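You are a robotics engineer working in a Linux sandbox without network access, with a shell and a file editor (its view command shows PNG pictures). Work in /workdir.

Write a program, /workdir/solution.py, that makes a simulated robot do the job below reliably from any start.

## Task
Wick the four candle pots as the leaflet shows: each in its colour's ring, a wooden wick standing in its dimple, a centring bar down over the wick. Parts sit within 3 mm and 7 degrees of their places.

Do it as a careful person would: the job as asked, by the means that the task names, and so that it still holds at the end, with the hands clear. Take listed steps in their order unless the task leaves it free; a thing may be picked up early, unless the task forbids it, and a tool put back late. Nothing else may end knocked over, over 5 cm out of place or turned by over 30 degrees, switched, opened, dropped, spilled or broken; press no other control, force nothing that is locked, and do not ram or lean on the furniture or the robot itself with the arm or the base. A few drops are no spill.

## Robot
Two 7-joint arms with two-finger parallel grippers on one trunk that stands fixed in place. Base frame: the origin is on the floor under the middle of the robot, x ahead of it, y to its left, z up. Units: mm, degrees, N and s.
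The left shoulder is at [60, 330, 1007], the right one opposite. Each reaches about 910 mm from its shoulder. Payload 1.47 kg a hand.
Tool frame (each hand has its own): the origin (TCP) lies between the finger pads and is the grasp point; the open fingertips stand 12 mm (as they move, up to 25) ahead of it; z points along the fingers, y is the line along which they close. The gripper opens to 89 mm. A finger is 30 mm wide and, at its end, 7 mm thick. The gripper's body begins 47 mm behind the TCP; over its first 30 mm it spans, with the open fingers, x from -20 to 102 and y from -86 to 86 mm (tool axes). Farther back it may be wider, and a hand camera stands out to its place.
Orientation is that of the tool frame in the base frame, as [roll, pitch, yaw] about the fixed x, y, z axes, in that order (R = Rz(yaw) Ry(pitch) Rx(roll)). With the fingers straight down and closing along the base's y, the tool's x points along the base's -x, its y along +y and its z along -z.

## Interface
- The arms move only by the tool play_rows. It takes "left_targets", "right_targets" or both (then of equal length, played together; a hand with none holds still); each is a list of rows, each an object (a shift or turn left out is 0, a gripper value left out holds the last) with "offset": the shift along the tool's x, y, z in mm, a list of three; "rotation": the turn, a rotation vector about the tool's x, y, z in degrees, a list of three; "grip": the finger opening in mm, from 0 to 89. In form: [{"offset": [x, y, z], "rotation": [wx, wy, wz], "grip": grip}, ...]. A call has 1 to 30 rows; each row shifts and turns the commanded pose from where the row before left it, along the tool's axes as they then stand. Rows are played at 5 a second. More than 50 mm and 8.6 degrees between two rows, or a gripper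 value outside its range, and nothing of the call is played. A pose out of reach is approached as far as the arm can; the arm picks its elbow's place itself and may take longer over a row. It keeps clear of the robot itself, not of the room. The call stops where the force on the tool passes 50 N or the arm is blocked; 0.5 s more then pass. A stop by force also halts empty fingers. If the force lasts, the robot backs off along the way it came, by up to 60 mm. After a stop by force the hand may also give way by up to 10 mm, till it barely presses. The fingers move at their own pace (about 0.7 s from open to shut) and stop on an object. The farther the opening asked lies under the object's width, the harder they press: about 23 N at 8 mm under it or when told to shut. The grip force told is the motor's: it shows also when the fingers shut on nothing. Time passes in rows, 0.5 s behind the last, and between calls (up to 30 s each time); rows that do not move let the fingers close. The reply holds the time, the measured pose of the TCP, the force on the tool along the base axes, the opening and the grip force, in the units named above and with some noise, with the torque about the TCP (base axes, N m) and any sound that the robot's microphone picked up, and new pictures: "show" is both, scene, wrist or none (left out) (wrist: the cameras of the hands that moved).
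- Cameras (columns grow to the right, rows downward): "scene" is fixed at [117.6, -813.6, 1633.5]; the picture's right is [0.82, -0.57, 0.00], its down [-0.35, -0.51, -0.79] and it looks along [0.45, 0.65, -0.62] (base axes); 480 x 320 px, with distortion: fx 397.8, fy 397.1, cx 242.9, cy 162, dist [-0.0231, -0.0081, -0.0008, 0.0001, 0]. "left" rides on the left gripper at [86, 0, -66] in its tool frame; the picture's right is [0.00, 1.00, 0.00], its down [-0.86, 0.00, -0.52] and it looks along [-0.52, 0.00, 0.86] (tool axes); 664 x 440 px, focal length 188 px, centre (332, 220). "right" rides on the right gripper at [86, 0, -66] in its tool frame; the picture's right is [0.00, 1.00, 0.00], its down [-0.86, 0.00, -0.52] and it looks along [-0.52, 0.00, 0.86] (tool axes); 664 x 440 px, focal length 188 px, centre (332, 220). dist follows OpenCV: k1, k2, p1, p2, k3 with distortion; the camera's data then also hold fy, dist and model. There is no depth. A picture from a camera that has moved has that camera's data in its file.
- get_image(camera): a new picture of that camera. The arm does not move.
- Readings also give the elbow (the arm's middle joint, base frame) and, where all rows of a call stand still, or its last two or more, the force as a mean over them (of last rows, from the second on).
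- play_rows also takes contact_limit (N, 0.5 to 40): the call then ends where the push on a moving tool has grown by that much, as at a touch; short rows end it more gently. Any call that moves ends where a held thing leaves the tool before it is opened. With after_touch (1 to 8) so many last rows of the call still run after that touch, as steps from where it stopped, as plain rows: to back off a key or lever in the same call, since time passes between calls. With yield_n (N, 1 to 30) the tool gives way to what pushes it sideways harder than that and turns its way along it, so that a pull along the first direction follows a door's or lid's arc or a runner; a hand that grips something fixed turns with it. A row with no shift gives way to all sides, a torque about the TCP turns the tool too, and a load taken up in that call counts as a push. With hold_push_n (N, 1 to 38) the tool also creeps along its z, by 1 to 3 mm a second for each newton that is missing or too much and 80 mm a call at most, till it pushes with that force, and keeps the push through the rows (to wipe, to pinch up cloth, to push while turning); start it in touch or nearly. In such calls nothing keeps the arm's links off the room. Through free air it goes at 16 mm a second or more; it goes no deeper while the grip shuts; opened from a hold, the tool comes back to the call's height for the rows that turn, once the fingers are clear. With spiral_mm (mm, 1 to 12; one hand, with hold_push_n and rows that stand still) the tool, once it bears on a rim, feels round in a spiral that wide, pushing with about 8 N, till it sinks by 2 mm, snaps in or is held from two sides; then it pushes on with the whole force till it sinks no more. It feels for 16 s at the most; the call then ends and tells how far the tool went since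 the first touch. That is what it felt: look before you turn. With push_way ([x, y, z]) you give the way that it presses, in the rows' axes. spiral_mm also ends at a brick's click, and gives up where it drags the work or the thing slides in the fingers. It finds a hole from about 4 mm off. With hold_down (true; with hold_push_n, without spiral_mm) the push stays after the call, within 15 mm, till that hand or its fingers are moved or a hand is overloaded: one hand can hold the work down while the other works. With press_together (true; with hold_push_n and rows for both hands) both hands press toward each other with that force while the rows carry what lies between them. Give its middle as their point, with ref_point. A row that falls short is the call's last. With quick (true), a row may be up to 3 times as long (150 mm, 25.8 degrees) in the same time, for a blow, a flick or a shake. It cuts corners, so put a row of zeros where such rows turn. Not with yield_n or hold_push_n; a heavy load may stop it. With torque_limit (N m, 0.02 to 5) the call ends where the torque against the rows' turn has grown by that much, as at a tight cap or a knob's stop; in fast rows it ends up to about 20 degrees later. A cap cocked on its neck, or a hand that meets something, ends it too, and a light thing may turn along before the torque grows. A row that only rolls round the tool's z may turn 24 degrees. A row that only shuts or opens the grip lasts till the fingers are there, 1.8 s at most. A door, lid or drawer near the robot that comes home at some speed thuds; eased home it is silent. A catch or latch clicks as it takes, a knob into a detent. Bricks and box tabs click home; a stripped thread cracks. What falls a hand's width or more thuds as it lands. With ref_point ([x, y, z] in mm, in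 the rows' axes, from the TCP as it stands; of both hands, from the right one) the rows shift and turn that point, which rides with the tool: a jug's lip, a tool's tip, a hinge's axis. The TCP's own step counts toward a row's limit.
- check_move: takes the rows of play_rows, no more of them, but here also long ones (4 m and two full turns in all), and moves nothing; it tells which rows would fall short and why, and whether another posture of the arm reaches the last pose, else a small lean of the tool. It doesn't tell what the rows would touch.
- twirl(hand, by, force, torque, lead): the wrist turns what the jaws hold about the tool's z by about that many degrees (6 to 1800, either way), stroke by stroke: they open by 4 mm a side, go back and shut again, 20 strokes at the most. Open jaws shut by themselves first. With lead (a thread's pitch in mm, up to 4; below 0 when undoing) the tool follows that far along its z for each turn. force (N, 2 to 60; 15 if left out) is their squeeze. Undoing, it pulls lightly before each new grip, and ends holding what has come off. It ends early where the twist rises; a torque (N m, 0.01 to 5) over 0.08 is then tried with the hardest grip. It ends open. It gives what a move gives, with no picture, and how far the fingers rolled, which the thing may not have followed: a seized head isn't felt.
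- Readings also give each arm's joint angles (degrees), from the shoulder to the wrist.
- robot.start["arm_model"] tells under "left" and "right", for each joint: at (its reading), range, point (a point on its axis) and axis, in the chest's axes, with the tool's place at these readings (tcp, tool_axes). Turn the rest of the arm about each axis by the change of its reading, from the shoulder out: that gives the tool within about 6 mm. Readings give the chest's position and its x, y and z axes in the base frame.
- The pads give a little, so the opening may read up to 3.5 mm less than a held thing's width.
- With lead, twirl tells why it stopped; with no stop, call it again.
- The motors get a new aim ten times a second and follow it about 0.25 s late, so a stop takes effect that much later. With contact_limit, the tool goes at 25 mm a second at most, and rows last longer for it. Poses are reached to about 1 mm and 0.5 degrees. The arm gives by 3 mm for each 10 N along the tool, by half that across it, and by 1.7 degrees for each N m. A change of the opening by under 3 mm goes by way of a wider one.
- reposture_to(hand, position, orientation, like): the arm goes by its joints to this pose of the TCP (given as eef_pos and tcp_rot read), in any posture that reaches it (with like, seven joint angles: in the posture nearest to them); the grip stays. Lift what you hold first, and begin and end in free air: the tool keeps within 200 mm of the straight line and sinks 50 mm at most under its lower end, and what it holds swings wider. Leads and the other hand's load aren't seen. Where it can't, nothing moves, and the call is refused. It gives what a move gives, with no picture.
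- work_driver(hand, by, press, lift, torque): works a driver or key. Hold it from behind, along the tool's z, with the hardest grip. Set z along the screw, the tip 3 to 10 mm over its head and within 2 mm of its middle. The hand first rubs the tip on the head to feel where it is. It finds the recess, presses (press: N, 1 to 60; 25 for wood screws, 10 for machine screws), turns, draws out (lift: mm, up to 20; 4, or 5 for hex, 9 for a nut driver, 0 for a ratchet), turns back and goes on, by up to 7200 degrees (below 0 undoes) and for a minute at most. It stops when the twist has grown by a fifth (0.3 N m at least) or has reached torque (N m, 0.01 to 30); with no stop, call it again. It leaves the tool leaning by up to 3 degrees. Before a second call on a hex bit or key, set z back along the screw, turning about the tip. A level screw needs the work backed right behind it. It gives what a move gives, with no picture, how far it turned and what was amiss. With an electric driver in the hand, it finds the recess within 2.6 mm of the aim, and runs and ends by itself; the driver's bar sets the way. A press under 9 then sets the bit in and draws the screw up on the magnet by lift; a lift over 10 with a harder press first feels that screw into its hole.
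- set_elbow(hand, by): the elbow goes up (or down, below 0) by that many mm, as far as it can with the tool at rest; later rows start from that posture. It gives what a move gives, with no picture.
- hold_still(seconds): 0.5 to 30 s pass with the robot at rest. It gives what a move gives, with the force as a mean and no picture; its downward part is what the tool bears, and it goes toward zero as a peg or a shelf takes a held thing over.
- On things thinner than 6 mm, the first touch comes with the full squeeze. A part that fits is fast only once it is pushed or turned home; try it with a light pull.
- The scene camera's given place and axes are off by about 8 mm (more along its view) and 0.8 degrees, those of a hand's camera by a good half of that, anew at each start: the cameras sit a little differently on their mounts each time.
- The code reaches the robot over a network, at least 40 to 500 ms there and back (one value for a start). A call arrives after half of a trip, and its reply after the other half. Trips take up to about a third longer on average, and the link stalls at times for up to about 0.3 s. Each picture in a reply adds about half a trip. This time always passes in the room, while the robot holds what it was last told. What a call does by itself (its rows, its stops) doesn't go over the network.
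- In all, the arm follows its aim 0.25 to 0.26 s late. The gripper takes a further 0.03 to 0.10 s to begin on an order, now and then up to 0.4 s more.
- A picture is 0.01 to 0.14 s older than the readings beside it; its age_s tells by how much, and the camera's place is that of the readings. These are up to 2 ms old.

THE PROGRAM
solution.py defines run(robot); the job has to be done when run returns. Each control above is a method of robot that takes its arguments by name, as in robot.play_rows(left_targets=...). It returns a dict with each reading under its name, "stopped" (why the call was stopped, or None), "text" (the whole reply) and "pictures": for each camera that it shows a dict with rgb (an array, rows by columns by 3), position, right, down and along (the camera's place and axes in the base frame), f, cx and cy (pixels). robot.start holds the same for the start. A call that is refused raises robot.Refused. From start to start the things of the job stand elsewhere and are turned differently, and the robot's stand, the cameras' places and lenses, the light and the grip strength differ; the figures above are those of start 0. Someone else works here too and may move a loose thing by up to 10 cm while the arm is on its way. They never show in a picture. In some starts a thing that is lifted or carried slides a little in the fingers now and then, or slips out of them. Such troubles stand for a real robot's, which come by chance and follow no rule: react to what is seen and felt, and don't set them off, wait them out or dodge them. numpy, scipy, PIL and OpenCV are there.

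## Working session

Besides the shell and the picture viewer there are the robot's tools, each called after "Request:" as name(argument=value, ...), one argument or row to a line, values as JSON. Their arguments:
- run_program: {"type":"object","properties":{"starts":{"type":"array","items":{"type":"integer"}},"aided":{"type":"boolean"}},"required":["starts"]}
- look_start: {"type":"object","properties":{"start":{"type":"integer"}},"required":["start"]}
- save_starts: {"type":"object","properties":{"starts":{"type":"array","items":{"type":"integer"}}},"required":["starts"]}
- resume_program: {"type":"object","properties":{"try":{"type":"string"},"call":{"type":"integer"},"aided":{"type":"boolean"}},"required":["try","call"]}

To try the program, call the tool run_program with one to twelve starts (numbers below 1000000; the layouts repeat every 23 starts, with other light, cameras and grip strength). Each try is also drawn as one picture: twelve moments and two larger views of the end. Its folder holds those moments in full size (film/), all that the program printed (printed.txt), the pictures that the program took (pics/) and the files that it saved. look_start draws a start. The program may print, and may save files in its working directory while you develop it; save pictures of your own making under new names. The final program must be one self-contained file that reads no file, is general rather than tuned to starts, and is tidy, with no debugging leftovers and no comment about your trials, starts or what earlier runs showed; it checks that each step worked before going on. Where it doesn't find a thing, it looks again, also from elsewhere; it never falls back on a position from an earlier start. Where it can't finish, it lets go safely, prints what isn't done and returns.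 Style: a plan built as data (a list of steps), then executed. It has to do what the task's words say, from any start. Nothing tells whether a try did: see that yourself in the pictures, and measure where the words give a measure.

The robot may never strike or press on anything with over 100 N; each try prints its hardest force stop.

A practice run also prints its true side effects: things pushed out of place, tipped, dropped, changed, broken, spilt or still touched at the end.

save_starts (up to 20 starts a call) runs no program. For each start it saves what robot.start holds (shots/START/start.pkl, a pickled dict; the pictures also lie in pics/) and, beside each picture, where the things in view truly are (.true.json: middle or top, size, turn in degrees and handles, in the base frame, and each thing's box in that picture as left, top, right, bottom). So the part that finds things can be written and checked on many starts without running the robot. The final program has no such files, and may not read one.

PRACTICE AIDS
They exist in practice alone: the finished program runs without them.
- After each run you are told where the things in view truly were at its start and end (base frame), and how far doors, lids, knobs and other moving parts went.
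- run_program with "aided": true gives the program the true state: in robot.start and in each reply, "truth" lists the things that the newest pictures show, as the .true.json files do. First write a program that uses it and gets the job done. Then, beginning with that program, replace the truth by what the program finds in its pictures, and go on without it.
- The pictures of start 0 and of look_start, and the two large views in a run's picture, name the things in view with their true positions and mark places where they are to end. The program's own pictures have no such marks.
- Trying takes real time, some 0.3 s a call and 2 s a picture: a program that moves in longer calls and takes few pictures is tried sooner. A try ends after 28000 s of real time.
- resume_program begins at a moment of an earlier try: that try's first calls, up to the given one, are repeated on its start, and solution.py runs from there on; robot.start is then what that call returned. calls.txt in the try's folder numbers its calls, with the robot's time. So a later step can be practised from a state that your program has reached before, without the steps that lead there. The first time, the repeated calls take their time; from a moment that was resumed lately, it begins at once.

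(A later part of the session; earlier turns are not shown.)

```bash
cd /workdir; wc -l dev/core.py; sed -n 1,420p dev/core.py
```

```text
1115 dev/core.py
"""Wick four candle pots: each pot into its ring, a wick into its dimple, a centring bar over the wick.

The hand camera is calibrated on the grain of the counter, and the parts are found by fitting their
edges and colours to its pictures. Every step is measured before and after, and redone if need be.
Units are mm, degrees and N, in the robot's base frame.
"""
import itertools
from collections import namedtuple
from functools import lru_cache

import cv2
import numpy as np
from scipy.optimize import least_squares
from scipy.spatial.transform import Rotation

X, Y, UP = np.eye(3)
COUNTER = 910.0                              # height of the work top
WORK_AREA = (450, -680), (880, 330)          # corners of the part of it that is searched
TRAVEL_HEIGHT = 1045.0                       # the empty fingers clear all parts with the TCP this high
REACH = 642.0                                # longest usable way from shoulder to wrist
COLOURS = ("pink", "yellow", "green", "blue")
HUES = COLOURS + ("wick", "bar")
RING_PITCH = 80.0
LET_GO = 8                                   # the fingers open by this much to let go
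ATTEMPTS = 8                                 # handlings allowed for one step
ROUNDS = 3                                   # passes through the plan; later ones do only what is left
STACK = ("pot", "wick", "bar")

PLAN = [("survey",),
        *[("seat", kind, colour) for kind in STACK for colour in COLOURS],
        ("inspect",)]

# Hand poses are given as (x, y, z, heading, lean).
SURVEY = {"right": [(540, -470, 1100, 0, 30), (660, -420, 1080, -30, 35), (540, -200, 1090, 0, 30),
                    (600, -150, 1050, -55, 15), (640, -180, 1050, 10, 45), (600, -180, 1050, 70, 20),
                    (550, 30, 1080, 20, 30), (640, 60, 1060, 30, 40), (720, 90, 1050, 25, 42)],
          "left": [(580, 90, 1060, -70, 15), (600, 30, 1090, -35, 30), (650, 80, 1050, -10, 42),
                   (600, 110, 1060, 20, 20)]}
WAY_OUT = {"right": [(450, -380, 1150, 0, 20)],
           "left": [(500, 60, 1170, -90, 0), (420, 100, 1250, -180, 0), (520, 170, 1470, -180, -60)]}


class Setback(Exception):
    """Something is not as expected; looking and trying again may mend it."""


# ---------------------------------------------------------------------------------------- geometry

def rot(vector):
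    return Rotation.from_rotvec(np.radians(vector)).as_matrix()


def rotvec(matrix):
    return np.degrees(Rotation.from_matrix(matrix).as_rotvec())


def unit(heading):
    return np.array([np.cos(np.radians(heading)), np.sin(np.radians(heading)), 0.0])


def normed(vector):
    return vector / np.linalg.norm(vector)


def angle(a, b):
    return np.degrees(np.arccos(np.clip(a @ b, -1, 1)))


def level_distance(a, b):
    return np.linalg.norm((a - b)[..., :2], axis=-1)


def frame(z, y):
    """Axes with the given z, and y as near as can be to the given one."""
    y = normed(y - (y @ z) * z)
    return np.stack([np.cross(y, z), y, z], 1)


def ramp(x, low, high):
    return np.clip((x - low) / (high - low), 0, 1)


def grid(*axes):
    return np.stack(np.meshgrid(*axes, indexing="ij"), -1).reshape(-1, len(axes)).astype(float)


def box_points(box, pitch):
    return grid(*[np.linspace(a, b, int(np.ceil(abs(b - a) / pitch)) + 1) for a, b in box])


def ring_points(radius, z, count):
    return np.array([unit(360 * k / count) * radius + UP * z for k in range(count)])


def round_points(inner, outer, z0, z1):
    points = box_points([(-outer, outer), (-outer, outer), (z0, z1)], 1.4)
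    radius = np.hypot(points[:, 0], points[:, 1])
    return points[(radius >= inner) & (radius <= outer + 0.3)]


class Pose:
    def __init__(self, place, turn=np.eye(3)):
        self.place, self.turn = np.array(place, float), turn

    def __matmul__(self, other):
        if isinstance(other, Pose):
            return Pose(self @ other.place, self.turn @ other.turn)
        return self.place + other @ self.turn.T

    def inverse(self):
        return Pose(-self.place @ self.turn, self.turn.T)

    def shifted(self, shift):
        return Pose(self.place + shift, self.turn)

    def at_height(self, z):
        return self.shifted(UP * (z - self.place[2]))

    def turned(self, vector, about):
        return Pose(about + rot(vector) @ (self.place - about), rot(vector) @ self.turn)

    @property
    def tilt(self):
        return angle(self.turn[:, 2], UP)


def hand_pose(x, y, z, heading, lean):
    """Fingers down, then leaning towards the heading, with the camera on that side."""
    return Pose([x, y, z], frame(-UP, unit(heading - 90)) @ rot(Y * lean))


def fingertip(opening):
    return np.interp(opening, [0, 8, 20, 40, 60, 75, 89], [24.6, 25.1, 25.4, 24.2, 21.3, 17.3, 12.2])


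def finger_boxes(opening):
    t, h = fingertip(opening), opening / 2
    links = [(15, h, h + 7, t - 42, t), (10, h + 7, h + 13, t - 42, t - 16), (16, h, h + 17, t - 56, t - 41),
             (14, h + 17, h + 31, t - 68, t - 56), (10, h + 31, h + 45, t - 80, t - 66)]
    return [((-x, x), (side * y0, side * y1), (z0, z1)) for x, y0, y1, z0, z1 in links for side in (1, -1)]


@lru_cache
def hand_points(opening):
    palm, socket, camera = ((-20, 20), (-52, 52), (-54, -47)), ((-60, -35), (-20, 20), (-100, -93)), \
        ((70, 102), (-16, 16), (-72, -58))
    return np.vstack([box_points(box, 6) for box in finger_boxes(opening) + [palm, socket, camera]])


# ------------------------------------------------------------------------------------------ seeing

class View:
    """A hand camera's picture with its geometry, colour classes and edges."""

    def __init__(self, picture, hand, opening):
        self.rgb, self.f = picture["rgb"], picture["f"]
        self.centre = np.array([picture["cx"], picture["cy"]]) - 0.5
        self.told = Pose(picture["position"], np.stack([picture[k] for k in ("right", "down", "along")], 1))
        self.camera, self.hand, self.opening = self.told, hand, opening
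        self.obstruct([])

    def mount(self, error):
        self.camera = self.told @ Pose(error[:3], rot(error[3:]))

    def project(self, points):
        d = (points - self.camera.place) @ self.camera.turn
        return d[..., :2] / np.maximum(d[..., 2:], 1) * self.f + self.centre

    def pixels(self, points):
        u, v = np.moveaxis(self.project(points).round().astype(int), -1, 0)
        return v.clip(0, self.rgb.shape[0] - 1), u.clip(0, self.rgb.shape[1] - 1)

    def on_counter(self, pixels):
        rays = np.c_[(pixels - self.centre) / self.f, np.ones(len(pixels))] @ self.camera.turn.T
        return self.camera.place + rays * (COUNTER - self.camera.place[2]) / rays[:, 2:]

    def chroma(self):
        light = np.log(cv2.GaussianBlur(self.rgb.astype("f"), (0, 0), 0.7) + 8)
        return light[..., :2] - light[..., 1:]

    def usual_chroma(self):
        return np.median(self.chroma()[:240].reshape(-1, 2), 0)

    def unhidden(self):
        """Where the gripper does not cover the picture."""
        free = np.zeros(self.rgb.shape[:2], "u1")
        free[3:345, 3:-3] = 1
        for box in finger_boxes(self.opening):
            outline = self.project(self.hand @ grid(*box))
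            cv2.fillConvexPoly(free, cv2.convexHull(outline.round().astype("i")), 0)
        return cv2.erode(free, np.ones((5, 5))).astype("f")

    def analyse(self, wood):
        """Class the colours against the counter's wood, and map edges as doubled-angle vectors."""
        red, yellow = np.moveaxis(self.chroma() - wood, -1, 0)
        around = cv2.medianBlur((ramp(yellow, -0.03, 0.055) * 255).astype("u1"), 81) / 3000 - 0.03
        self.free = self.unhidden()
        self.hues = self.free * np.stack([
            ramp(red, 0.06, 0.16) * ramp(-yellow, 0, 0.06),
            ramp(yellow, 0.2, 0.34) * ramp(0.4 * yellow - red, -0.03, 0.03) * ramp(red, -0.16, -0.08),
            ramp(-red, 0.08, 0.16) * ramp(yellow, 0, 0.1),
            ramp(-yellow, 0.2, 0.3) * ramp(-red, 0.08, 0.14),
            ramp(red, 0.07, 0.16) * ramp(yellow, 0.02, 0.1) * ramp(red - 0.4 * yellow, 0, 0.06),
            ramp(yellow - around, 0.02, 0.07) * ramp(yellow, 0.3, 0.22) * ramp(abs(red - yellow / 4), 0.08, 0.04),
        ]).astype("f")
        self.bare = cv2.blur(self.free * (abs(red - yellow / 4) < 0.05) * (abs(yellow - 0.06) < 0.09), (5, 5)) > 0.8
        image = cv2.GaussianBlur(self.rgb.astype("f"), (0, 0), 0.8)
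        level = cv2.GaussianBlur(image.mean(-1), (0, 0), 4) + 25
        channels = image @ np.array([[0.33, 1.5, 0], [0.33, -1.5, 2], [0.33, 0, -2]], "f")
        gx, gy = (cv2.Scharr(channels, -1, *d, scale=1 / 32) / level[..., None] for d in ((1, 0), (0, 1)))
        doubled = np.stack([(gx * gx - gy * gy).sum(-1), 2 * (gx * gy).sum(-1)], -1)
        strength = np.sqrt(np.linalg.norm(doubled, axis=-1)) + 1e-6
        ridge = (strength / cv2.dilate(strength, np.ones((3, 3)))) ** 2 * strength / (strength + 0.03)
        self.edges = np.dstack([doubled * (ridge * self.free / strength ** 2)[..., None], self.free]).astype("f")
        self.soft_edges = cv2.GaussianBlur(self.edges, (0, 0), 1.5)

    def obstruct(self, bodies):
        """Note how deep each pixel sees past these known things."""
        depth = np.full(self.rgb.shape[:2], 1e4, "f")
        for points in bodies:
            np.minimum.at(depth, self.pixels(points), (points - self.camera.place) @ self.camera.turn[:, 2] + 4)
        self.depth = cv2.erode(depth, np.ones((3, 3)))


def mount_error(views):
    """How the camera truly sits on the hand: the shift and turn that make the views agree on the wood grain."""
    sift, features, pairs = cv2.SIFT_create(3000, contrastThreshold=0.004), [], []
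    for view in views:
        xs, ys = np.arange(500, 860, 0.7), np.arange(-300, 300, 0.7) + view.camera.place[1]
        counter = grid(xs, ys, [COUNTER]).reshape(len(xs), len(ys), 3)
        pixels = view.project(counter).astype("f")
        flat = cv2.remap(cv2.cvtColor(view.rgb, cv2.COLOR_RGB2GRAY), pixels, None, cv2.INTER_CUBIC)
        wood = view.unhidden() * (np.linalg.norm(view.chroma() - view.usual_chroma(), axis=-1) < 0.07)
        usable = cv2.erode((cv2.remap(wood, pixels, None, cv2.INTER_LINEAR) > 0.5).astype("u1"), np.ones((15, 15)))
        keys, looks = sift.detectAndCompute(cv2.GaussianBlur(flat, (0, 0), 1.3), usable)
        if len(keys) > 1:
            features.append((view, counter[0, 0] + 0.7 * np.array([[k.pt[1], k.pt[0], 0] for k in keys]), looks))
    for (a, at_a, looks_a), (b, at_b, looks_b) in itertools.combinations(features, 2):
        found = [(m.queryIdx, m.trainIdx) for m, second in cv2.BFMatcher().knnMatch(looks_a, looks_b, k=2)
                 if m.distance < 0.75 * second.distance and level_distance(at_a[m.queryIdx], at_b[m.trainIdx]) < 30]
        if found:
            i, j = np.transpose(found)
            pairs.append((a, a.project(at_a[i]), b, b.project(at_b[j])))
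    if len(pairs) < 3:
        raise Setback("the views share too little to calibrate the camera")

    def mismatch(error):
        for view in views:
            view.mount(error)
        return np.concatenate([(a.on_counter(pa) - b.on_counter(pb))[:, :2].ravel() for a, pa, b, pb in pairs])

    error = np.zeros(6)
    for scale in (3, 1, 0.4):
        error = least_squares(mismatch, error, loss="cauchy", f_scale=scale).x
    if np.count_nonzero(abs(mismatch(error)) < 1) < 120:
        raise Setback("the camera's calibration does not settle")
    return error


def circle_edges(radius, z, face, wall, weight=1.0, at=0.0):
    """Edge samples, each a row of: point, weighted tangent, the two faces' normals, and whether it is a crease."""
    count = int(np.clip(1.5 * radius, 12, 36))
    return [[*(out * radius + UP * z + at), *np.cross(UP, out) * weight * 2 * np.pi * radius / count,
             *UP * face, *(out if wall else UP * face), 1] for out in ring_points(1, 0, count)]


def line_edges(start, end, face, other, crease, weight, pitch):
    count = int(np.ceil(np.linalg.norm(end - start) / pitch))
    return [[*(start + (end - start) * (k + 0.5) / count), *(end - start) * weight / count, *face, *other, crease]
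            for k in range(count)]


def tube_edges(radius, z0, z1, weight, facets):
    half = 180 / facets
    return [row for a in np.arange(facets) * 2 * half
            for row in line_edges(unit(a) * radius + UP * z0, unit(a) * radius + UP * z1,
                                  unit(a - half), unit(a + half), 0, weight, 9)]


def box_edges(middle, half, weight, pitch):
    rows = []
    for (along, p, q), (i, j) in itertools.product(((X, Y, UP), (Y, X, UP), (UP, X, Y)), grid([-1, 1], [-1, 1])):
        corner = middle + (i * p + j * q) * half
        faint = 0.4 if j * q[2] < 0 else 1
        rows += line_edges(corner - along * half, corner + along * half, i * p, j * q, 1, weight * faint, pitch)
    return rows


class Fit(namedtuple("Fit", "pose edge colour")):
    @property
    def score(self):
        return self.edge + 0.25 * self.colour


class Shape:
    """A thing's edges, coloured points and solid points in its own frame, to be matched with views."""

    def __init__(self, edges, paint, body, pitch=4):
        self.point, self.tangent, self.face, self.other, crease = np.split(np.array(edges, "f"), [3, 6, 9, 12], 1)
        self.crease = crease[:, 0] > 0
        self.skin = np.vstack(list(paint.values()))
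        self.hue = [HUES.index(hue) for hue, points in paint.items() for _ in points]
        self.body, self.middle, self.pitch = np.vstack(body), self.skin.mean(0), pitch

    def colour_score(self, places, turns, views):
        points = places[:, None] + self.skin @ turns.transpose(0, 2, 1)
        seen, total = 0, 0
        for view in views:
            row, column = view.pixels(points)
            shown = (points - view.camera.place) @ view.camera.turn[:, 2] < view.depth[row, column]
            total = total + (shown * view.hues[self.hue, row, column]).sum(1)
            seen = seen + (shown * view.free[row, column]).sum(1)
        return total / np.maximum(seen, 0.5 * len(self.hue))

    def edge_score(self, places, turns, views, soft=False):
        seen, total = 0, 0
        for view in views:
            turn = (view.camera.turn.T @ turns).astype("f")
            shift = ((places - view.camera.place) @ view.camera.turn).astype("f")
            eye = -np.einsum("ni,nij->nj", shift, turn)
            front, back = (eye @ n.T > (n * self.point).sum(1) for n in (self.face, self.other))
            shown = np.where(self.crease, front | back, front ^ back)
            use = shown.any(0)
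            x, y, z = np.moveaxis(turn @ self.point[use].T + shift[..., None], 1, 0)
            tx, ty, tz = np.moveaxis(turn @ self.tangent[use].T, 1, 0)
            z = np.maximum(z, 1)
            x, y = x / z, y / z
            dx, dy = tx - x * tz, ty - y * tz
            length = np.hypot(dx, dy) + 1e-6
            u, v = (x * view.f + view.centre[0]).astype("f"), (y * view.f + view.centre[1]).astype("f")
            found = cv2.remap(view.soft_edges if soft else view.edges, u, v, cv2.INTER_LINEAR)
            weight = (shown[:, use] & (z < cv2.remap(view.depth, u, v, cv2.INTER_NEAREST))) * view.f / z
            aligned = found[..., 0] * (dy * dy - dx * dx) - 2 * found[..., 1] * dx * dy
            total = total + (weight * aligned / length).sum(1)
            seen = seen + (weight * length * found[..., 2]).sum(1)
        return total / (seen + 15)

    def fit(self, pose, views, shift, spin=(0, 0, 0), axes=np.eye(3), pivot=None, stiffness=0.0):
        """The best match within +-shift and +-spin (about the pivot) of a pose, along the given axes.

        Each mm or degree away from that pose costs the match so much stiffness.
        """
        span, random = np.r_[shift, spin].astype(float), np.random.default_rng(0)
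        pivot = self.middle if pivot is None else pivot

        def poses(steps):
            turns = rot(steps[:, 3:] @ axes.T) @ pose.turn
            return pose @ pivot + steps[:, :3] @ axes.T - turns @ pivot, turns

        count = int(np.clip(6 * np.prod(np.maximum(span / [1.5, 1.5, 1.5, 4, 4, 4], 1)), 200, 4000))
        steps = np.vstack([np.zeros(6), random.uniform(-1, 1, (count, 6)) * span])
        scatter = np.minimum(span, [2.5, 2.5, 2.5, 5, 5, 5]) * 0.6
        for stage in range(11):
            places, turns = poses(steps)
            value = (self.edge_score(places, turns, views, stage < 2) + 0.25 * self.colour_score(places, turns, views)
                     - (abs(steps) * stiffness).sum(1))
            best = steps[np.argsort(-value)[:12 if stage < 4 else 6]]
            noise = random.normal(size=(25 * (1 + np.count_nonzero(span) // 2), len(best), 6))
            steps = np.vstack([best, (best + noise * scatter * 0.72 ** stage).reshape(-1, 6).clip(-span, span)])
        places, turns = poses(best[:1])
        return Fit(Pose(places[0], turns[0]), self.edge_score(places, turns, views)[0],
                   self.colour_score(places, turns, views)[0])

    def resting(self, turn, x, y, z=COUNTER):
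        """The pose with this turn whose middle is over (x, y) and whose lowest point is at z."""
        return Pose([x, y, z - (self.body @ turn[2]).min()] - turn @ self.middle * [1, 1, 0], turn)

    def search(self, views, area, turn, yaws, z=COUNTER, count=4):
        """Fits at the places in an area where the thing, resting with this turn, best matches the colours."""
        (x0, y0), (x1, y1) = area
        spots = grid(np.arange(x0, x1, self.pitch), np.arange(y0, y1, self.pitch), [0])
        spots = spots[sum(view.free[view.pixels(spots + UP * (z + 20))] for view in views) >= 2]
        starts = [self.resting(rot(UP * yaw) @ turn, 0, 0, z) for yaw in yaws]
        values = np.array([self.colour_score(spots + s.place, s.turn[None], views) for s in starts])
        fits = []
        while len(fits) < count and values.max(initial=0) > 0.3:
            k, i = np.unravel_index(values.argmax(), values.shape)
            values[:, level_distance(spots, spots[i]) < 22] = 0
            nearest = sorted(views, key=lambda view: level_distance(view.camera.place, spots[i]))[:4]
            fits.append(self.fit(starts[k].shifted(spots[i]), nearest, (12, 12, 0), (0, 0, 25 * (len(yaws) > 1))))
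            if fits[-1].edge > 0.38:
                values[:, level_distance(spots[:, None], fits[-1].pose @ self.skin).min(1) < 14] = 0
        return fits


# ------------------------------------------------------------------------------------------- parts

def rim_edges(at=0.0):
    return circle_edges(27.8, 49.7, 1, True, 1, at) + circle_edges(24.5, 49.7, 1, False, 1, at)


def pot_shape(colour, from_above=False):
    floor = circle_edges(24.5, 10, 1, False) + circle_edges(12.3, 7.5, 1, False, 2)
    wall = circle_edges(27.3, 1, -1, True, 0.3) + tube_edges(27.9, 10, 49, 0.5, 24)
    edges = rim_edges() + (floor if from_above else wall)
    skin = np.vstack([ring_points(25, 48, 12), ring_points(22, 14, 12)])
    return Shape(edges, {colour: skin}, [round_points(24.5, 27.8, 0, 50), round_points(0, 27.8, 0, 5)])


def wick_shape():
    edges = (circle_edges(12, 1, 1, True) + circle_edges(4.2, 71, 1, True, 2) + circle_edges(2.5, 72, 1, False, 2)
             + tube_edges(4.25, 10, 70, 1, 12))
    return Shape(edges, {"wick": grid([0], [0], range(14, 66, 5))},
                 [round_points(0, 12, 0, 2), round_points(0, 4.2, 0, 72)])


def bar_shape():
    edges = box_edges(UP * 9.5, np.array([37, 10, 4.5]), 1, 6) + circle_edges(5.2, 14, 1, False, 2)
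    edges += circle_edges(5.2, 9, -1, False) + circle_edges(9, 5, -1, False, 0.5)
    boxes = [((-37, 37), (-10, 10), (5, 14)), ((-24, -11), (-10, 10), (0, 5)), ((11, 24), (-10, 10), (0, 5))]
    return Shape(edges, {"bar": grid([-33, -25, -17, -10, 10, 17, 25, 33], [-6, 6], [11])},
                 [box_points(box, 1.4) for box in boxes])


def ring_place(colour):
    return X * RING_PITCH * (COLOURS.index(colour) - 1.5)


def rack_shape(filled=()):
    """The rack, with pots in the rings of some colours."""
```

```bash
cd /workdir; sed -n 420,800p dev/core.py
```

```text
    """The rack, with pots in the rings of some colours."""
    edges, body = box_edges(np.array([0, -5, 6]), np.array([165, 47, 6]), 0.3, 16), []
    for colour in COLOURS:
        at = ring_place(colour)
        if colour in filled:
            edges += circle_edges(34.3, 21, 0, True, 1, at) + rim_edges(at + UP * 12)
        else:
            edges += circle_edges(34.3, 21, 1, True, 1, at) + circle_edges(29, 18, 1, False, 0.5, at)
        body.append(round_points(29.5, 34.3, 20, 21) + at)
    body += [box_points(((-165, 165), (-52, 42), (z, z)), 1.4) for z in (0, 12)]
    return Shape(edges, {colour: ring_points(32, 20, 12) + ring_place(colour) for colour in COLOURS}, body, 8)


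# height: of the part; seat: of its base over the counter when seated; hover: lift that clears its seat;
# slack: how high over its seat it may be let go; lean: the hand's preferred lean; edge: least edge score that
# counts as seen; rests: the turns in which it lies still, each with the yaws that look different.
Kind = namedtuple("Kind", "name height seat hover slack lean edge rests")
ALL_WAYS, HALF_WAYS = range(0, 360, 15), range(0, 180, 15)
KINDS = {
    "rack": Kind("rack", 21, 0, 0, 0, 0, 0.27, [(np.eye(3), range(0, 360, 10))]),
    "pot": Kind("pot", 50, 12, 17, 7.5, 25, 0.36, [(np.eye(3), [0]), (rot(-Y * 90), ALL_WAYS), (rot(Y * 180), [0])]),
    "wick": Kind("wick", 72, 17, 54, 9, 15, 0.24, [(np.eye(3), [0]), (rot(-Y * 96.3), ALL_WAYS)]),
    "bar": Kind("bar", 14, 57, 37, 7.5, 25, 0.33,
                [(np.eye(3), HALF_WAYS), (rot(-Y * 90) @ rot(UP * 90), ALL_WAYS), (rot(X * 180), HALF_WAYS)]),
}


# How far round its seat a part is looked for (shift, spin), and how far its top may be off (sideways, upward).
SEAT_CHECKS = {"pot": ((6, 6, 8), (12, 12, 0), 2.7, 4.5), "wick": ((3, 3, 3), (14, 14, 0), 4, 3),
               "bar": ((6, 6, 8), (12, 12, 14), 2.7, 2.7)}


class Part:
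    def __init__(self, kind, shape, colour=None):
        self.kind, self.shape, self.colour = KINDS[kind], shape, colour
        self.shape_in_hand = pot_shape(colour, from_above=True) if kind == "pot" else shape
        self.name = f"{colour} {kind}" if colour else kind
        self.pose = None                     # where it was last seen
        self.doubted = True                  # it has to be looked for before it is handled

    @property
    def top(self):
        return self.pose @ (UP * self.kind.height)

    @property
    def middle(self):
        return self.pose @ self.shape.middle

    def distance(self, pose):
        """How far its points lie, at the most, from where they would lie in another pose."""
        return np.linalg.norm(self.pose @ self.shape.skin - pose @ self.shape.skin, axis=1).max()

    def grips(self):
        """Ways to take the part as it lies: (hand pose, width between the fingers, whether it can be seated so)."""
        pose, axis = self.pose, self.pose.turn[:, 2]
        if self.kind.name == "bar":
            pad, holds = (0, 0), ((1, 20, 0, True), (1, 20, -16, False), (1, 20, 16, False), (0, 74, 0, False))
            ways = [(side * pose.turn[:, i], width, pose @ np.array([along, 0, 9.5]), final)
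                    for i, width, along, final in holds for side in (1, -1) if abs(pose.turn[2, i]) < 0.5]
        else:
            width, height, pad = {"pot": (56, 25 + 11 * axis[2], (0, 12)),
                                  "wick": (8, 40 + 20 * ramp(axis[2], 0, 0.6), (4, 5))}[self.kind.name]
            ways = [(frame(axis, way)[:, 1], width, pose @ (UP * height), True)
                    for way in ring_points(1, 0, 36) if abs(way @ axis) < 0.13]
        floor = (pose @ self.shape.body)[:, 2].min() + 2.6
        for (closing, width, pinch, final), lean in itertools.product(ways, range(-40, 56, 5)):
            turn = frame(normed(closing * closing[2] - UP), closing) @ rot(Y * lean)
            tip, corners = fingertip(width), grid([-15, 15], [0], [fingertip(width)]) @ turn[2]
            tcp = pinch - turn @ [pad[0], 0, tip - pad[1]]
            if self.kind.name == "bar" or tcp[2] + corners.min() < floor:
                tcp = pinch - turn @ [-15 * np.clip(lean / 35, -1, 1), 0, tip]
                tcp[2] = floor - corners.min()
            yield Pose(tcp, turn), width, final

    def held_by(self, hand):
        """Its pose in a hand whose closing fingers have centred and squared it."""
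        held = hand.inverse() @ self.pose
        if self.kind.name == "bar":
            axis = held.turn[:, abs(held.turn[1]).argmax()]
            square = Y * np.sign(axis[1])
        else:
            axis = held.turn[:, 2]
            square = normed(axis * [1, 0, 1])
        held = held.turned(np.degrees(np.cross(axis, square)), held @ self.shape.middle)
        return held.shifted(-Y * held.place[1])


# ---------------------------------------------------------------------------------------- planning

class Relief:
    """Height map of the things on the counter, widened by several margins."""
    MARGINS, CELL, CORNER, SIZE = (1.5, 3, 4.5, 7.5, 15), 1.5, np.array([350, -800]), (440, 860)

    def __init__(self, bodies):
        heights = np.full(self.SIZE, COUNTER, "f")
        for points in bodies:
            np.maximum.at(heights, self.cells(points), points[:, 2])
        self.maps = [cv2.dilate(heights, cv2.getStructuringElement(cv2.MORPH_ELLIPSE, (round(2 * m / self.CELL) + 1,) * 2))
                     for m in self.MARGINS]

    def cells(self, points):
        return tuple(((points[:, :2] - self.CORNER) / self.CELL).round().astype(int).clip(0, np.array(self.SIZE) - 1).T)

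    def margin(self, points):
        """Sideways room round these points and all the way up from them."""
        cells = self.cells(points)
        return max([m for m, heights in zip(self.MARGINS, self.maps) if (points[:, 2] > heights[cells] + 1).all()] + [0])

    def lift(self, points):
        """How far these points must rise to pass over everything with the widest margin."""
        return (self.maps[-1][self.cells(points)] - points[:, 2]).max()


# A place to set a part down: where its base goes, the ways its axis may point, the ways the fingers may close.
Site = namedtuple("Site", "place axes closings seat")
# The hand hovers at entry, comes straight down and ends at pose.
Release = namedtuple("Release", "merit site closing entry pose")
Grip = namedtuple("Grip", "merit arm pose width final")


def open_for(width):
    return width + (12 if width > 10 else 18)


def merit(arm, hand, opening, relief, headroom):
    """How well a hand pose suits, or -inf where it is out of reach or cramped."""
    stretch, heading = arm.stretch(hand.shifted(UP * headroom)), arm.heading(hand.turn) * arm.sign
    if stretch > REACH or not -135 < heading < 150 or hand.turn[2, 2] > -0.5:
        return -np.inf
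    margin = relief.margin(hand @ hand_points(opening))
    return min(margin, 7.5) - 0.1 * max(stretch - 625, 0) - 0.015 * abs(heading - 10) if margin else -np.inf


def best_release(arm, part, held, width, site, relief):
    """The best way to set down at a site a part that lies so in the hand, or None."""
    options, hover = [], part.kind.hover if site.seat else 15
    in_hand = frame(held.turn[:, 2], Y).T
    for axis, closing in itertools.product(site.axes, site.closings):
        turn, level_turn = (frame(z, closing) @ in_hand for z in (axis, site.axes[0]))
        pivot = UP * part.kind.height / 2
        pose, level = (Pose(site.place + site.axes[0] * pivot[2] - t @ (held @ pivot), t) for t in (turn, level_turn))
        threaded = bool(site.seat) and part.kind.name == "bar"
        value = merit(arm, pose, width + LET_GO, relief, 8 if threaded else hover) - 0.5 * angle(axis, site.axes[0])
        if value == -np.inf:
            continue
        # A bar that is far out goes onto its wick with the hand turned to the front, and is then swung in line.
        for twist in range(0, 91 if threaded else 1, 5):
            entry = level.turned(-UP * twist * np.sign(arm.heading(turn)), site.place).shifted(UP * hover)
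            if arm.stretch(entry) <= REACH - 4 * threaded:
                options.append(Release(value - 0.02 * twist, site, closing, entry, pose))
                break
    return max(options, key=lambda option: option.merit, default=None)


# ------------------------------------------------------------------------------------------ moving

class Arm:
    def __init__(self, robot, side):
        self.robot, self.side, self.sign = robot, side, 1 if side == "right" else -1
        self.shoulder = np.add(robot.start["chest position"], robot.start["arm_model"][side]["point"][0])
        self.mount = self.wood = None        # the camera's calibration
        self.part = self.held = None         # what it holds, and how that lies in the hand
        self.width = 0
        self.read(robot.start)

    def read(self, reply):
        turn = Rotation.from_euler("xyz", reply[f"{self.side}_tcp_rot"], degrees=True).as_matrix()
        self.pose, self.opening = Pose(reply[f"{self.side}_eef_pos"], turn), reply[f"{self.side}_gripper_width"]
        self.force = np.array(reply.get(f"{self.side}_mean force", reply[f"{self.side}_wrist_force"]))
        self.reply = reply

    def heading(self, turn):
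        """The hand's heading, unwound the way this wrist can turn."""
        return ((np.degrees(np.arctan2(turn[0, 1], -turn[1, 1])) * self.sign + 165) % 360 - 165) * self.sign

    def stretch(self, hand):
        """How far the arm must extend for a hand pose."""
        z = hand.turn[:, 2]
        wrist = hand.place - 247 * z - self.shoulder
        return np.hypot(wrist @ z, np.linalg.norm(wrist - (wrist @ z) * z) - 76)

    def within_reach(self, hand):
        back = normed((self.shoulder - hand.place) * [1, 1, 0])
        for _ in range(100):
            if self.stretch(hand) > REACH:
                hand = hand.shifted(4 * back)
        return hand

    def path(self, start, end, pace=36):
        """Poses along a straight way for the hand, or for what it holds."""
        pivot = self.held @ self.part.shape.middle if self.part else np.zeros(3)
        h0, h1 = self.heading(start.turn), self.heading(end.turn)
        first = rot(-UP * h0) @ start.turn
        tilt, way = rotvec(rot(-UP * h1) @ end.turn @ first.T), end @ pivot - start @ pivot
        count = int(np.ceil(max(np.linalg.norm(way) / pace, np.linalg.norm(abs(tilt) + UP * abs(h1 - h0)) / 8, 1)))
        turns = [(t, rot(UP * (h0 + (h1 - h0) * t)) @ rot(tilt * t) @ first) for t in np.linspace(0, 1, count + 1)]
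        return [Pose(start @ pivot + way * t - turn @ pivot, turn) for t, turn in turns]

    def play(self, rows, **options):
        self.read(self.robot.play_rows(**{f"{self.side}_targets": rows}, **options))
        if self.part and self.opening < self.width - 4.5:
            raise Setback(f"the {self.part.name} slipped out of the fingers")

    def near(self, hand):
        off = self.pose.inverse() @ hand
        return np.linalg.norm(off.place) < 6 and np.linalg.norm(rotvec(off.turn)) < 4

    def move(self, hand, grip=None, guard=None, pace=36, again=True):
        """Go to a pose. With a guard (N), go gently and tell whether a touch ended the move."""
        poses = self.path(self.pose, hand, 4 if guard else pace)
        steps = [a.inverse() @ b for a, b in zip(poses, poses[1:])]
        rows = [{"offset": step.place.tolist(), "rotation": rotvec(step.turn).tolist()} for step in steps]
        if grip is not None:
            rows[0]["grip"] = float(grip)
        for k in range(0, len(rows), 30):
            self.play(rows[k:k + 30], **({"contact_limit": guard} if guard else {}))
            if self.reply["stopped"]:
                break
        stopped = self.reply["stopped"]
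        if self.near(hand) or guard and stopped:
            return bool(stopped)
        if stopped or not again:
            raise Setback(f"the {self.side} arm fell short: {stopped or 'out of reach'}")
        return self.move(hand, grip, guard, pace, again=False)

    def aim(self, hand):
        """Correct the small error that a move leaves."""
        for _ in range(3):
            if level_distance(self.pose.place, hand.place) > 0.5 or abs(self.pose.place[2] - hand.place[2]) > 1.5:
                self.move(hand)

    def set_fingers(self, opening):
        self.play([{"grip": float(opening)}, {"offset": [0, 0, 0]}])

    def look(self):
        self.play([{"offset": [0, 0, 0]}] * 2, show="wrist")
        view = View(self.reply["pictures"][self.side], self.pose, self.opening)
        if self.mount is not None:
            view.mount(self.mount)
            view.analyse(self.wood)
        return view

    def travel(self, hand, height=TRAVEL_HEIGHT, grip=None):
        """Up to a height, across, and down to a pose."""
        if self.pose.place[2] < height - 3:
            self.move(self.within_reach(self.pose.at_height(height)))
        if hand.place[2] < height - 3:
            self.move(self.within_reach(hand.at_height(height)), grip)
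        self.move(hand, grip)

    def unwind(self):
        """If the shoulder has wound towards its end, take a plain posture again, high over the counter."""
        if abs(self.reply[f"{self.side}_joint angles"][0]) > 100:
            clear = hand_pose(480, -260 * self.sign, 1220, 0, 10)
            self.travel(clear, 1130)
            orientation = Rotation.from_matrix(clear.turn).as_euler("xyz", degrees=True)
            self.read(self.robot.reposture_to(hand=self.side, position=clear.place.tolist(),
                                              orientation=orientation.tolist(), like=[10, 0, 0, 90, 0, 80, 10]))


# ----------------------------------------------------------------------------------------- the job

class Job:
    def __init__(self, robot):
        self.robot = robot
        self.right, self.left = Arm(robot, "right"), Arm(robot, "left")
        self.arm = self.right                # the arm that is over the counter
        self.rack = Part("rack", rack_shape())
        wick, bar = wick_shape(), bar_shape()
        self.parts = [part for colour in COLOURS
                      for part in (Part("pot", pot_shape(colour), colour), Part("wick", wick), Part("bar", bar))]
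        self.clutter = np.zeros((0, 3))      # points on top of the things that are no part of the job
        self.seated = {}                     # (kind, colour) -> part
        self.blocked = []                    # hand poses of the grips that failed

    def relief(self, *without):
        things = [part for part in [self.rack] + self.parts if part.pose and part not in without]
        return Relief([part.pose @ part.shape.body for part in things] + [self.clutter])

    def relief_at(self, site, part):
        """What the hand must keep off at a site; with a bar, the fingertips dip into the pot."""
        return self.relief(part, part.kind.name == "bar" and self.seated.get(("pot", site.seat)))

    def withdraw(self):
        for pose in WAY_OUT[self.arm.side]:
            self.arm.travel(hand_pose(*pose))
        return True

    def use(self, arm):
        if arm is not self.arm:
            self.withdraw()
            self.arm = arm
            for pose in WAY_OUT[arm.side][-2::-1]:
                arm.move(hand_pose(*pose))
        if arm.mount is None:
            self.overview()

    # Finding things.

    def obstruct(self, views, part):
        """Tell the views which known things may hide this part."""
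        arm = self.arm
        bodies = [other.pose @ other.shape.body for other in self.parts if other is not part and not other.doubted]
        for view in views:
            view.obstruct(bodies + ([view.hand @ arm.held @ arm.part.shape.body] if arm.part not in (None, part) else []))

    def views_from(self, poses):
        arm, views = self.arm, []
        height = TRAVEL_HEIGHT + (arm.part.kind.height if arm.part else 0)
        for pose in poses:
            arm.travel(arm.within_reach(pose.at_height(max(height, pose.place[2]))), height, None if arm.part else 89)
            views.append(arm.look())
        return views

    def overview(self, shift=0):
        """Views of the whole work area; the first ones of a camera also calibrate it."""
        arm = self.arm
        views = self.views_from([hand_pose(*pose).shifted(shift) for pose in SURVEY[arm.side]])
        if arm.mount is None:
            arm.mount, arm.wood = mount_error(views), np.median([view.usual_chroma() for view in views], 0)
            for view in views:
                view.analyse(arm.wood)
        return views

    def views_round(self, place, offsets=((-70, -55), (-30, 0), (-70, 55))):
        x, y = np.clip(place[:2], (520, -600), (780, 220))
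        heading = 15 * self.arm.sign
        return self.views_from([hand_pose(x, y, 0, heading, 30).shifted(rot(UP * heading) @ [a, b, 0]) for a, b in offsets])

    def identify(self, part, views, area, rests=1, heights=(0,), count=12):
        """Give the part, and its like that are not yet found, the best matches that no known part explains."""
        shape, like = part.shape, [other for other in self.parts if other is not part and other.shape is part.shape]
        if part is not self.rack:
            self.obstruct(views, part)
        fits = [fit for (turn, yaws), z in itertools.product(part.kind.rests[:rests], heights)
                for fit in shape.search(views, area, turn, yaws, COUNTER + z, count)]

        def unexplained():
            known = [other.middle for other in like + [part] if not other.doubted]
            return sorted((fit for fit in fits if all(np.linalg.norm(fit.pose @ shape.middle - k) > 14 for k in known)),
                          key=lambda fit: -fit.score)

        if rests > 1:
            askew = [shape.fit(fit.pose, views, (8, 8, 8), (20, 20, 10)) for fit in unexplained()[:5]]
            fits += [fit._replace(edge=fit.edge - 0.04) for fit in askew]
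        for wanted in [part] + [other for other in like if not other.pose]:
            for fit in unexplained():
                if fit.edge > part.kind.edge + 0.06 and fit.colour > 0.4:
                    self.update(wanted, fit.pose)
                    break
        return not part.doubted

    def update(self, part, pose):
        if part is self.rack and part.pose:
            if part.distance(pose) < 2:
                pose = part.pose
            for rider in self.seated.values():
                rider.pose = pose @ part.pose.inverse() @ rider.pose
        part.pose, part.doubted = pose, False

    def find(self, part):
        """Look for a part round where it was last, then all over the counter."""
        rests, part.doubted = len(part.kind.rests), True
        for offsets in (((-70, -55), (-30, 0), (-70, 55)), ((-20, 70), (-100, 0), (-20, -70))) if part.pose else ():
            middle = part.middle
            views, area = self.views_round(middle, offsets), (middle[:2] - 140, middle[:2] + 140)
            if self.identify(part, views, area, rests, (0,) if part is self.rack else (0, 18, 62), 5):
                return
        if not self.arm.part:
            self.use(self.right)
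        if not self.identify(part, self.overview(np.array([15, -35, 10])), WORK_AREA, rests):
            raise Setback(f"the {part.name} is nowhere to be seen")

    def map_clutter(self, views):
        """Take as clutter, 75 mm high, every patch past which no view sees wood and that no part explains."""
        xs, ys = np.arange(600, 900, Relief.CELL), np.arange(-680, 380, Relief.CELL)
        self.clutter = self.clutter[:0]
        spots, relief = grid(xs, ys, [COUNTER + 36]), self.relief()
        away = np.array([level_distance(spots, view.camera.place) + 1000 * (1 - view.free[view.pixels(spots)])
                         for view in views])
        steep = away < away.min(0) + 80
```

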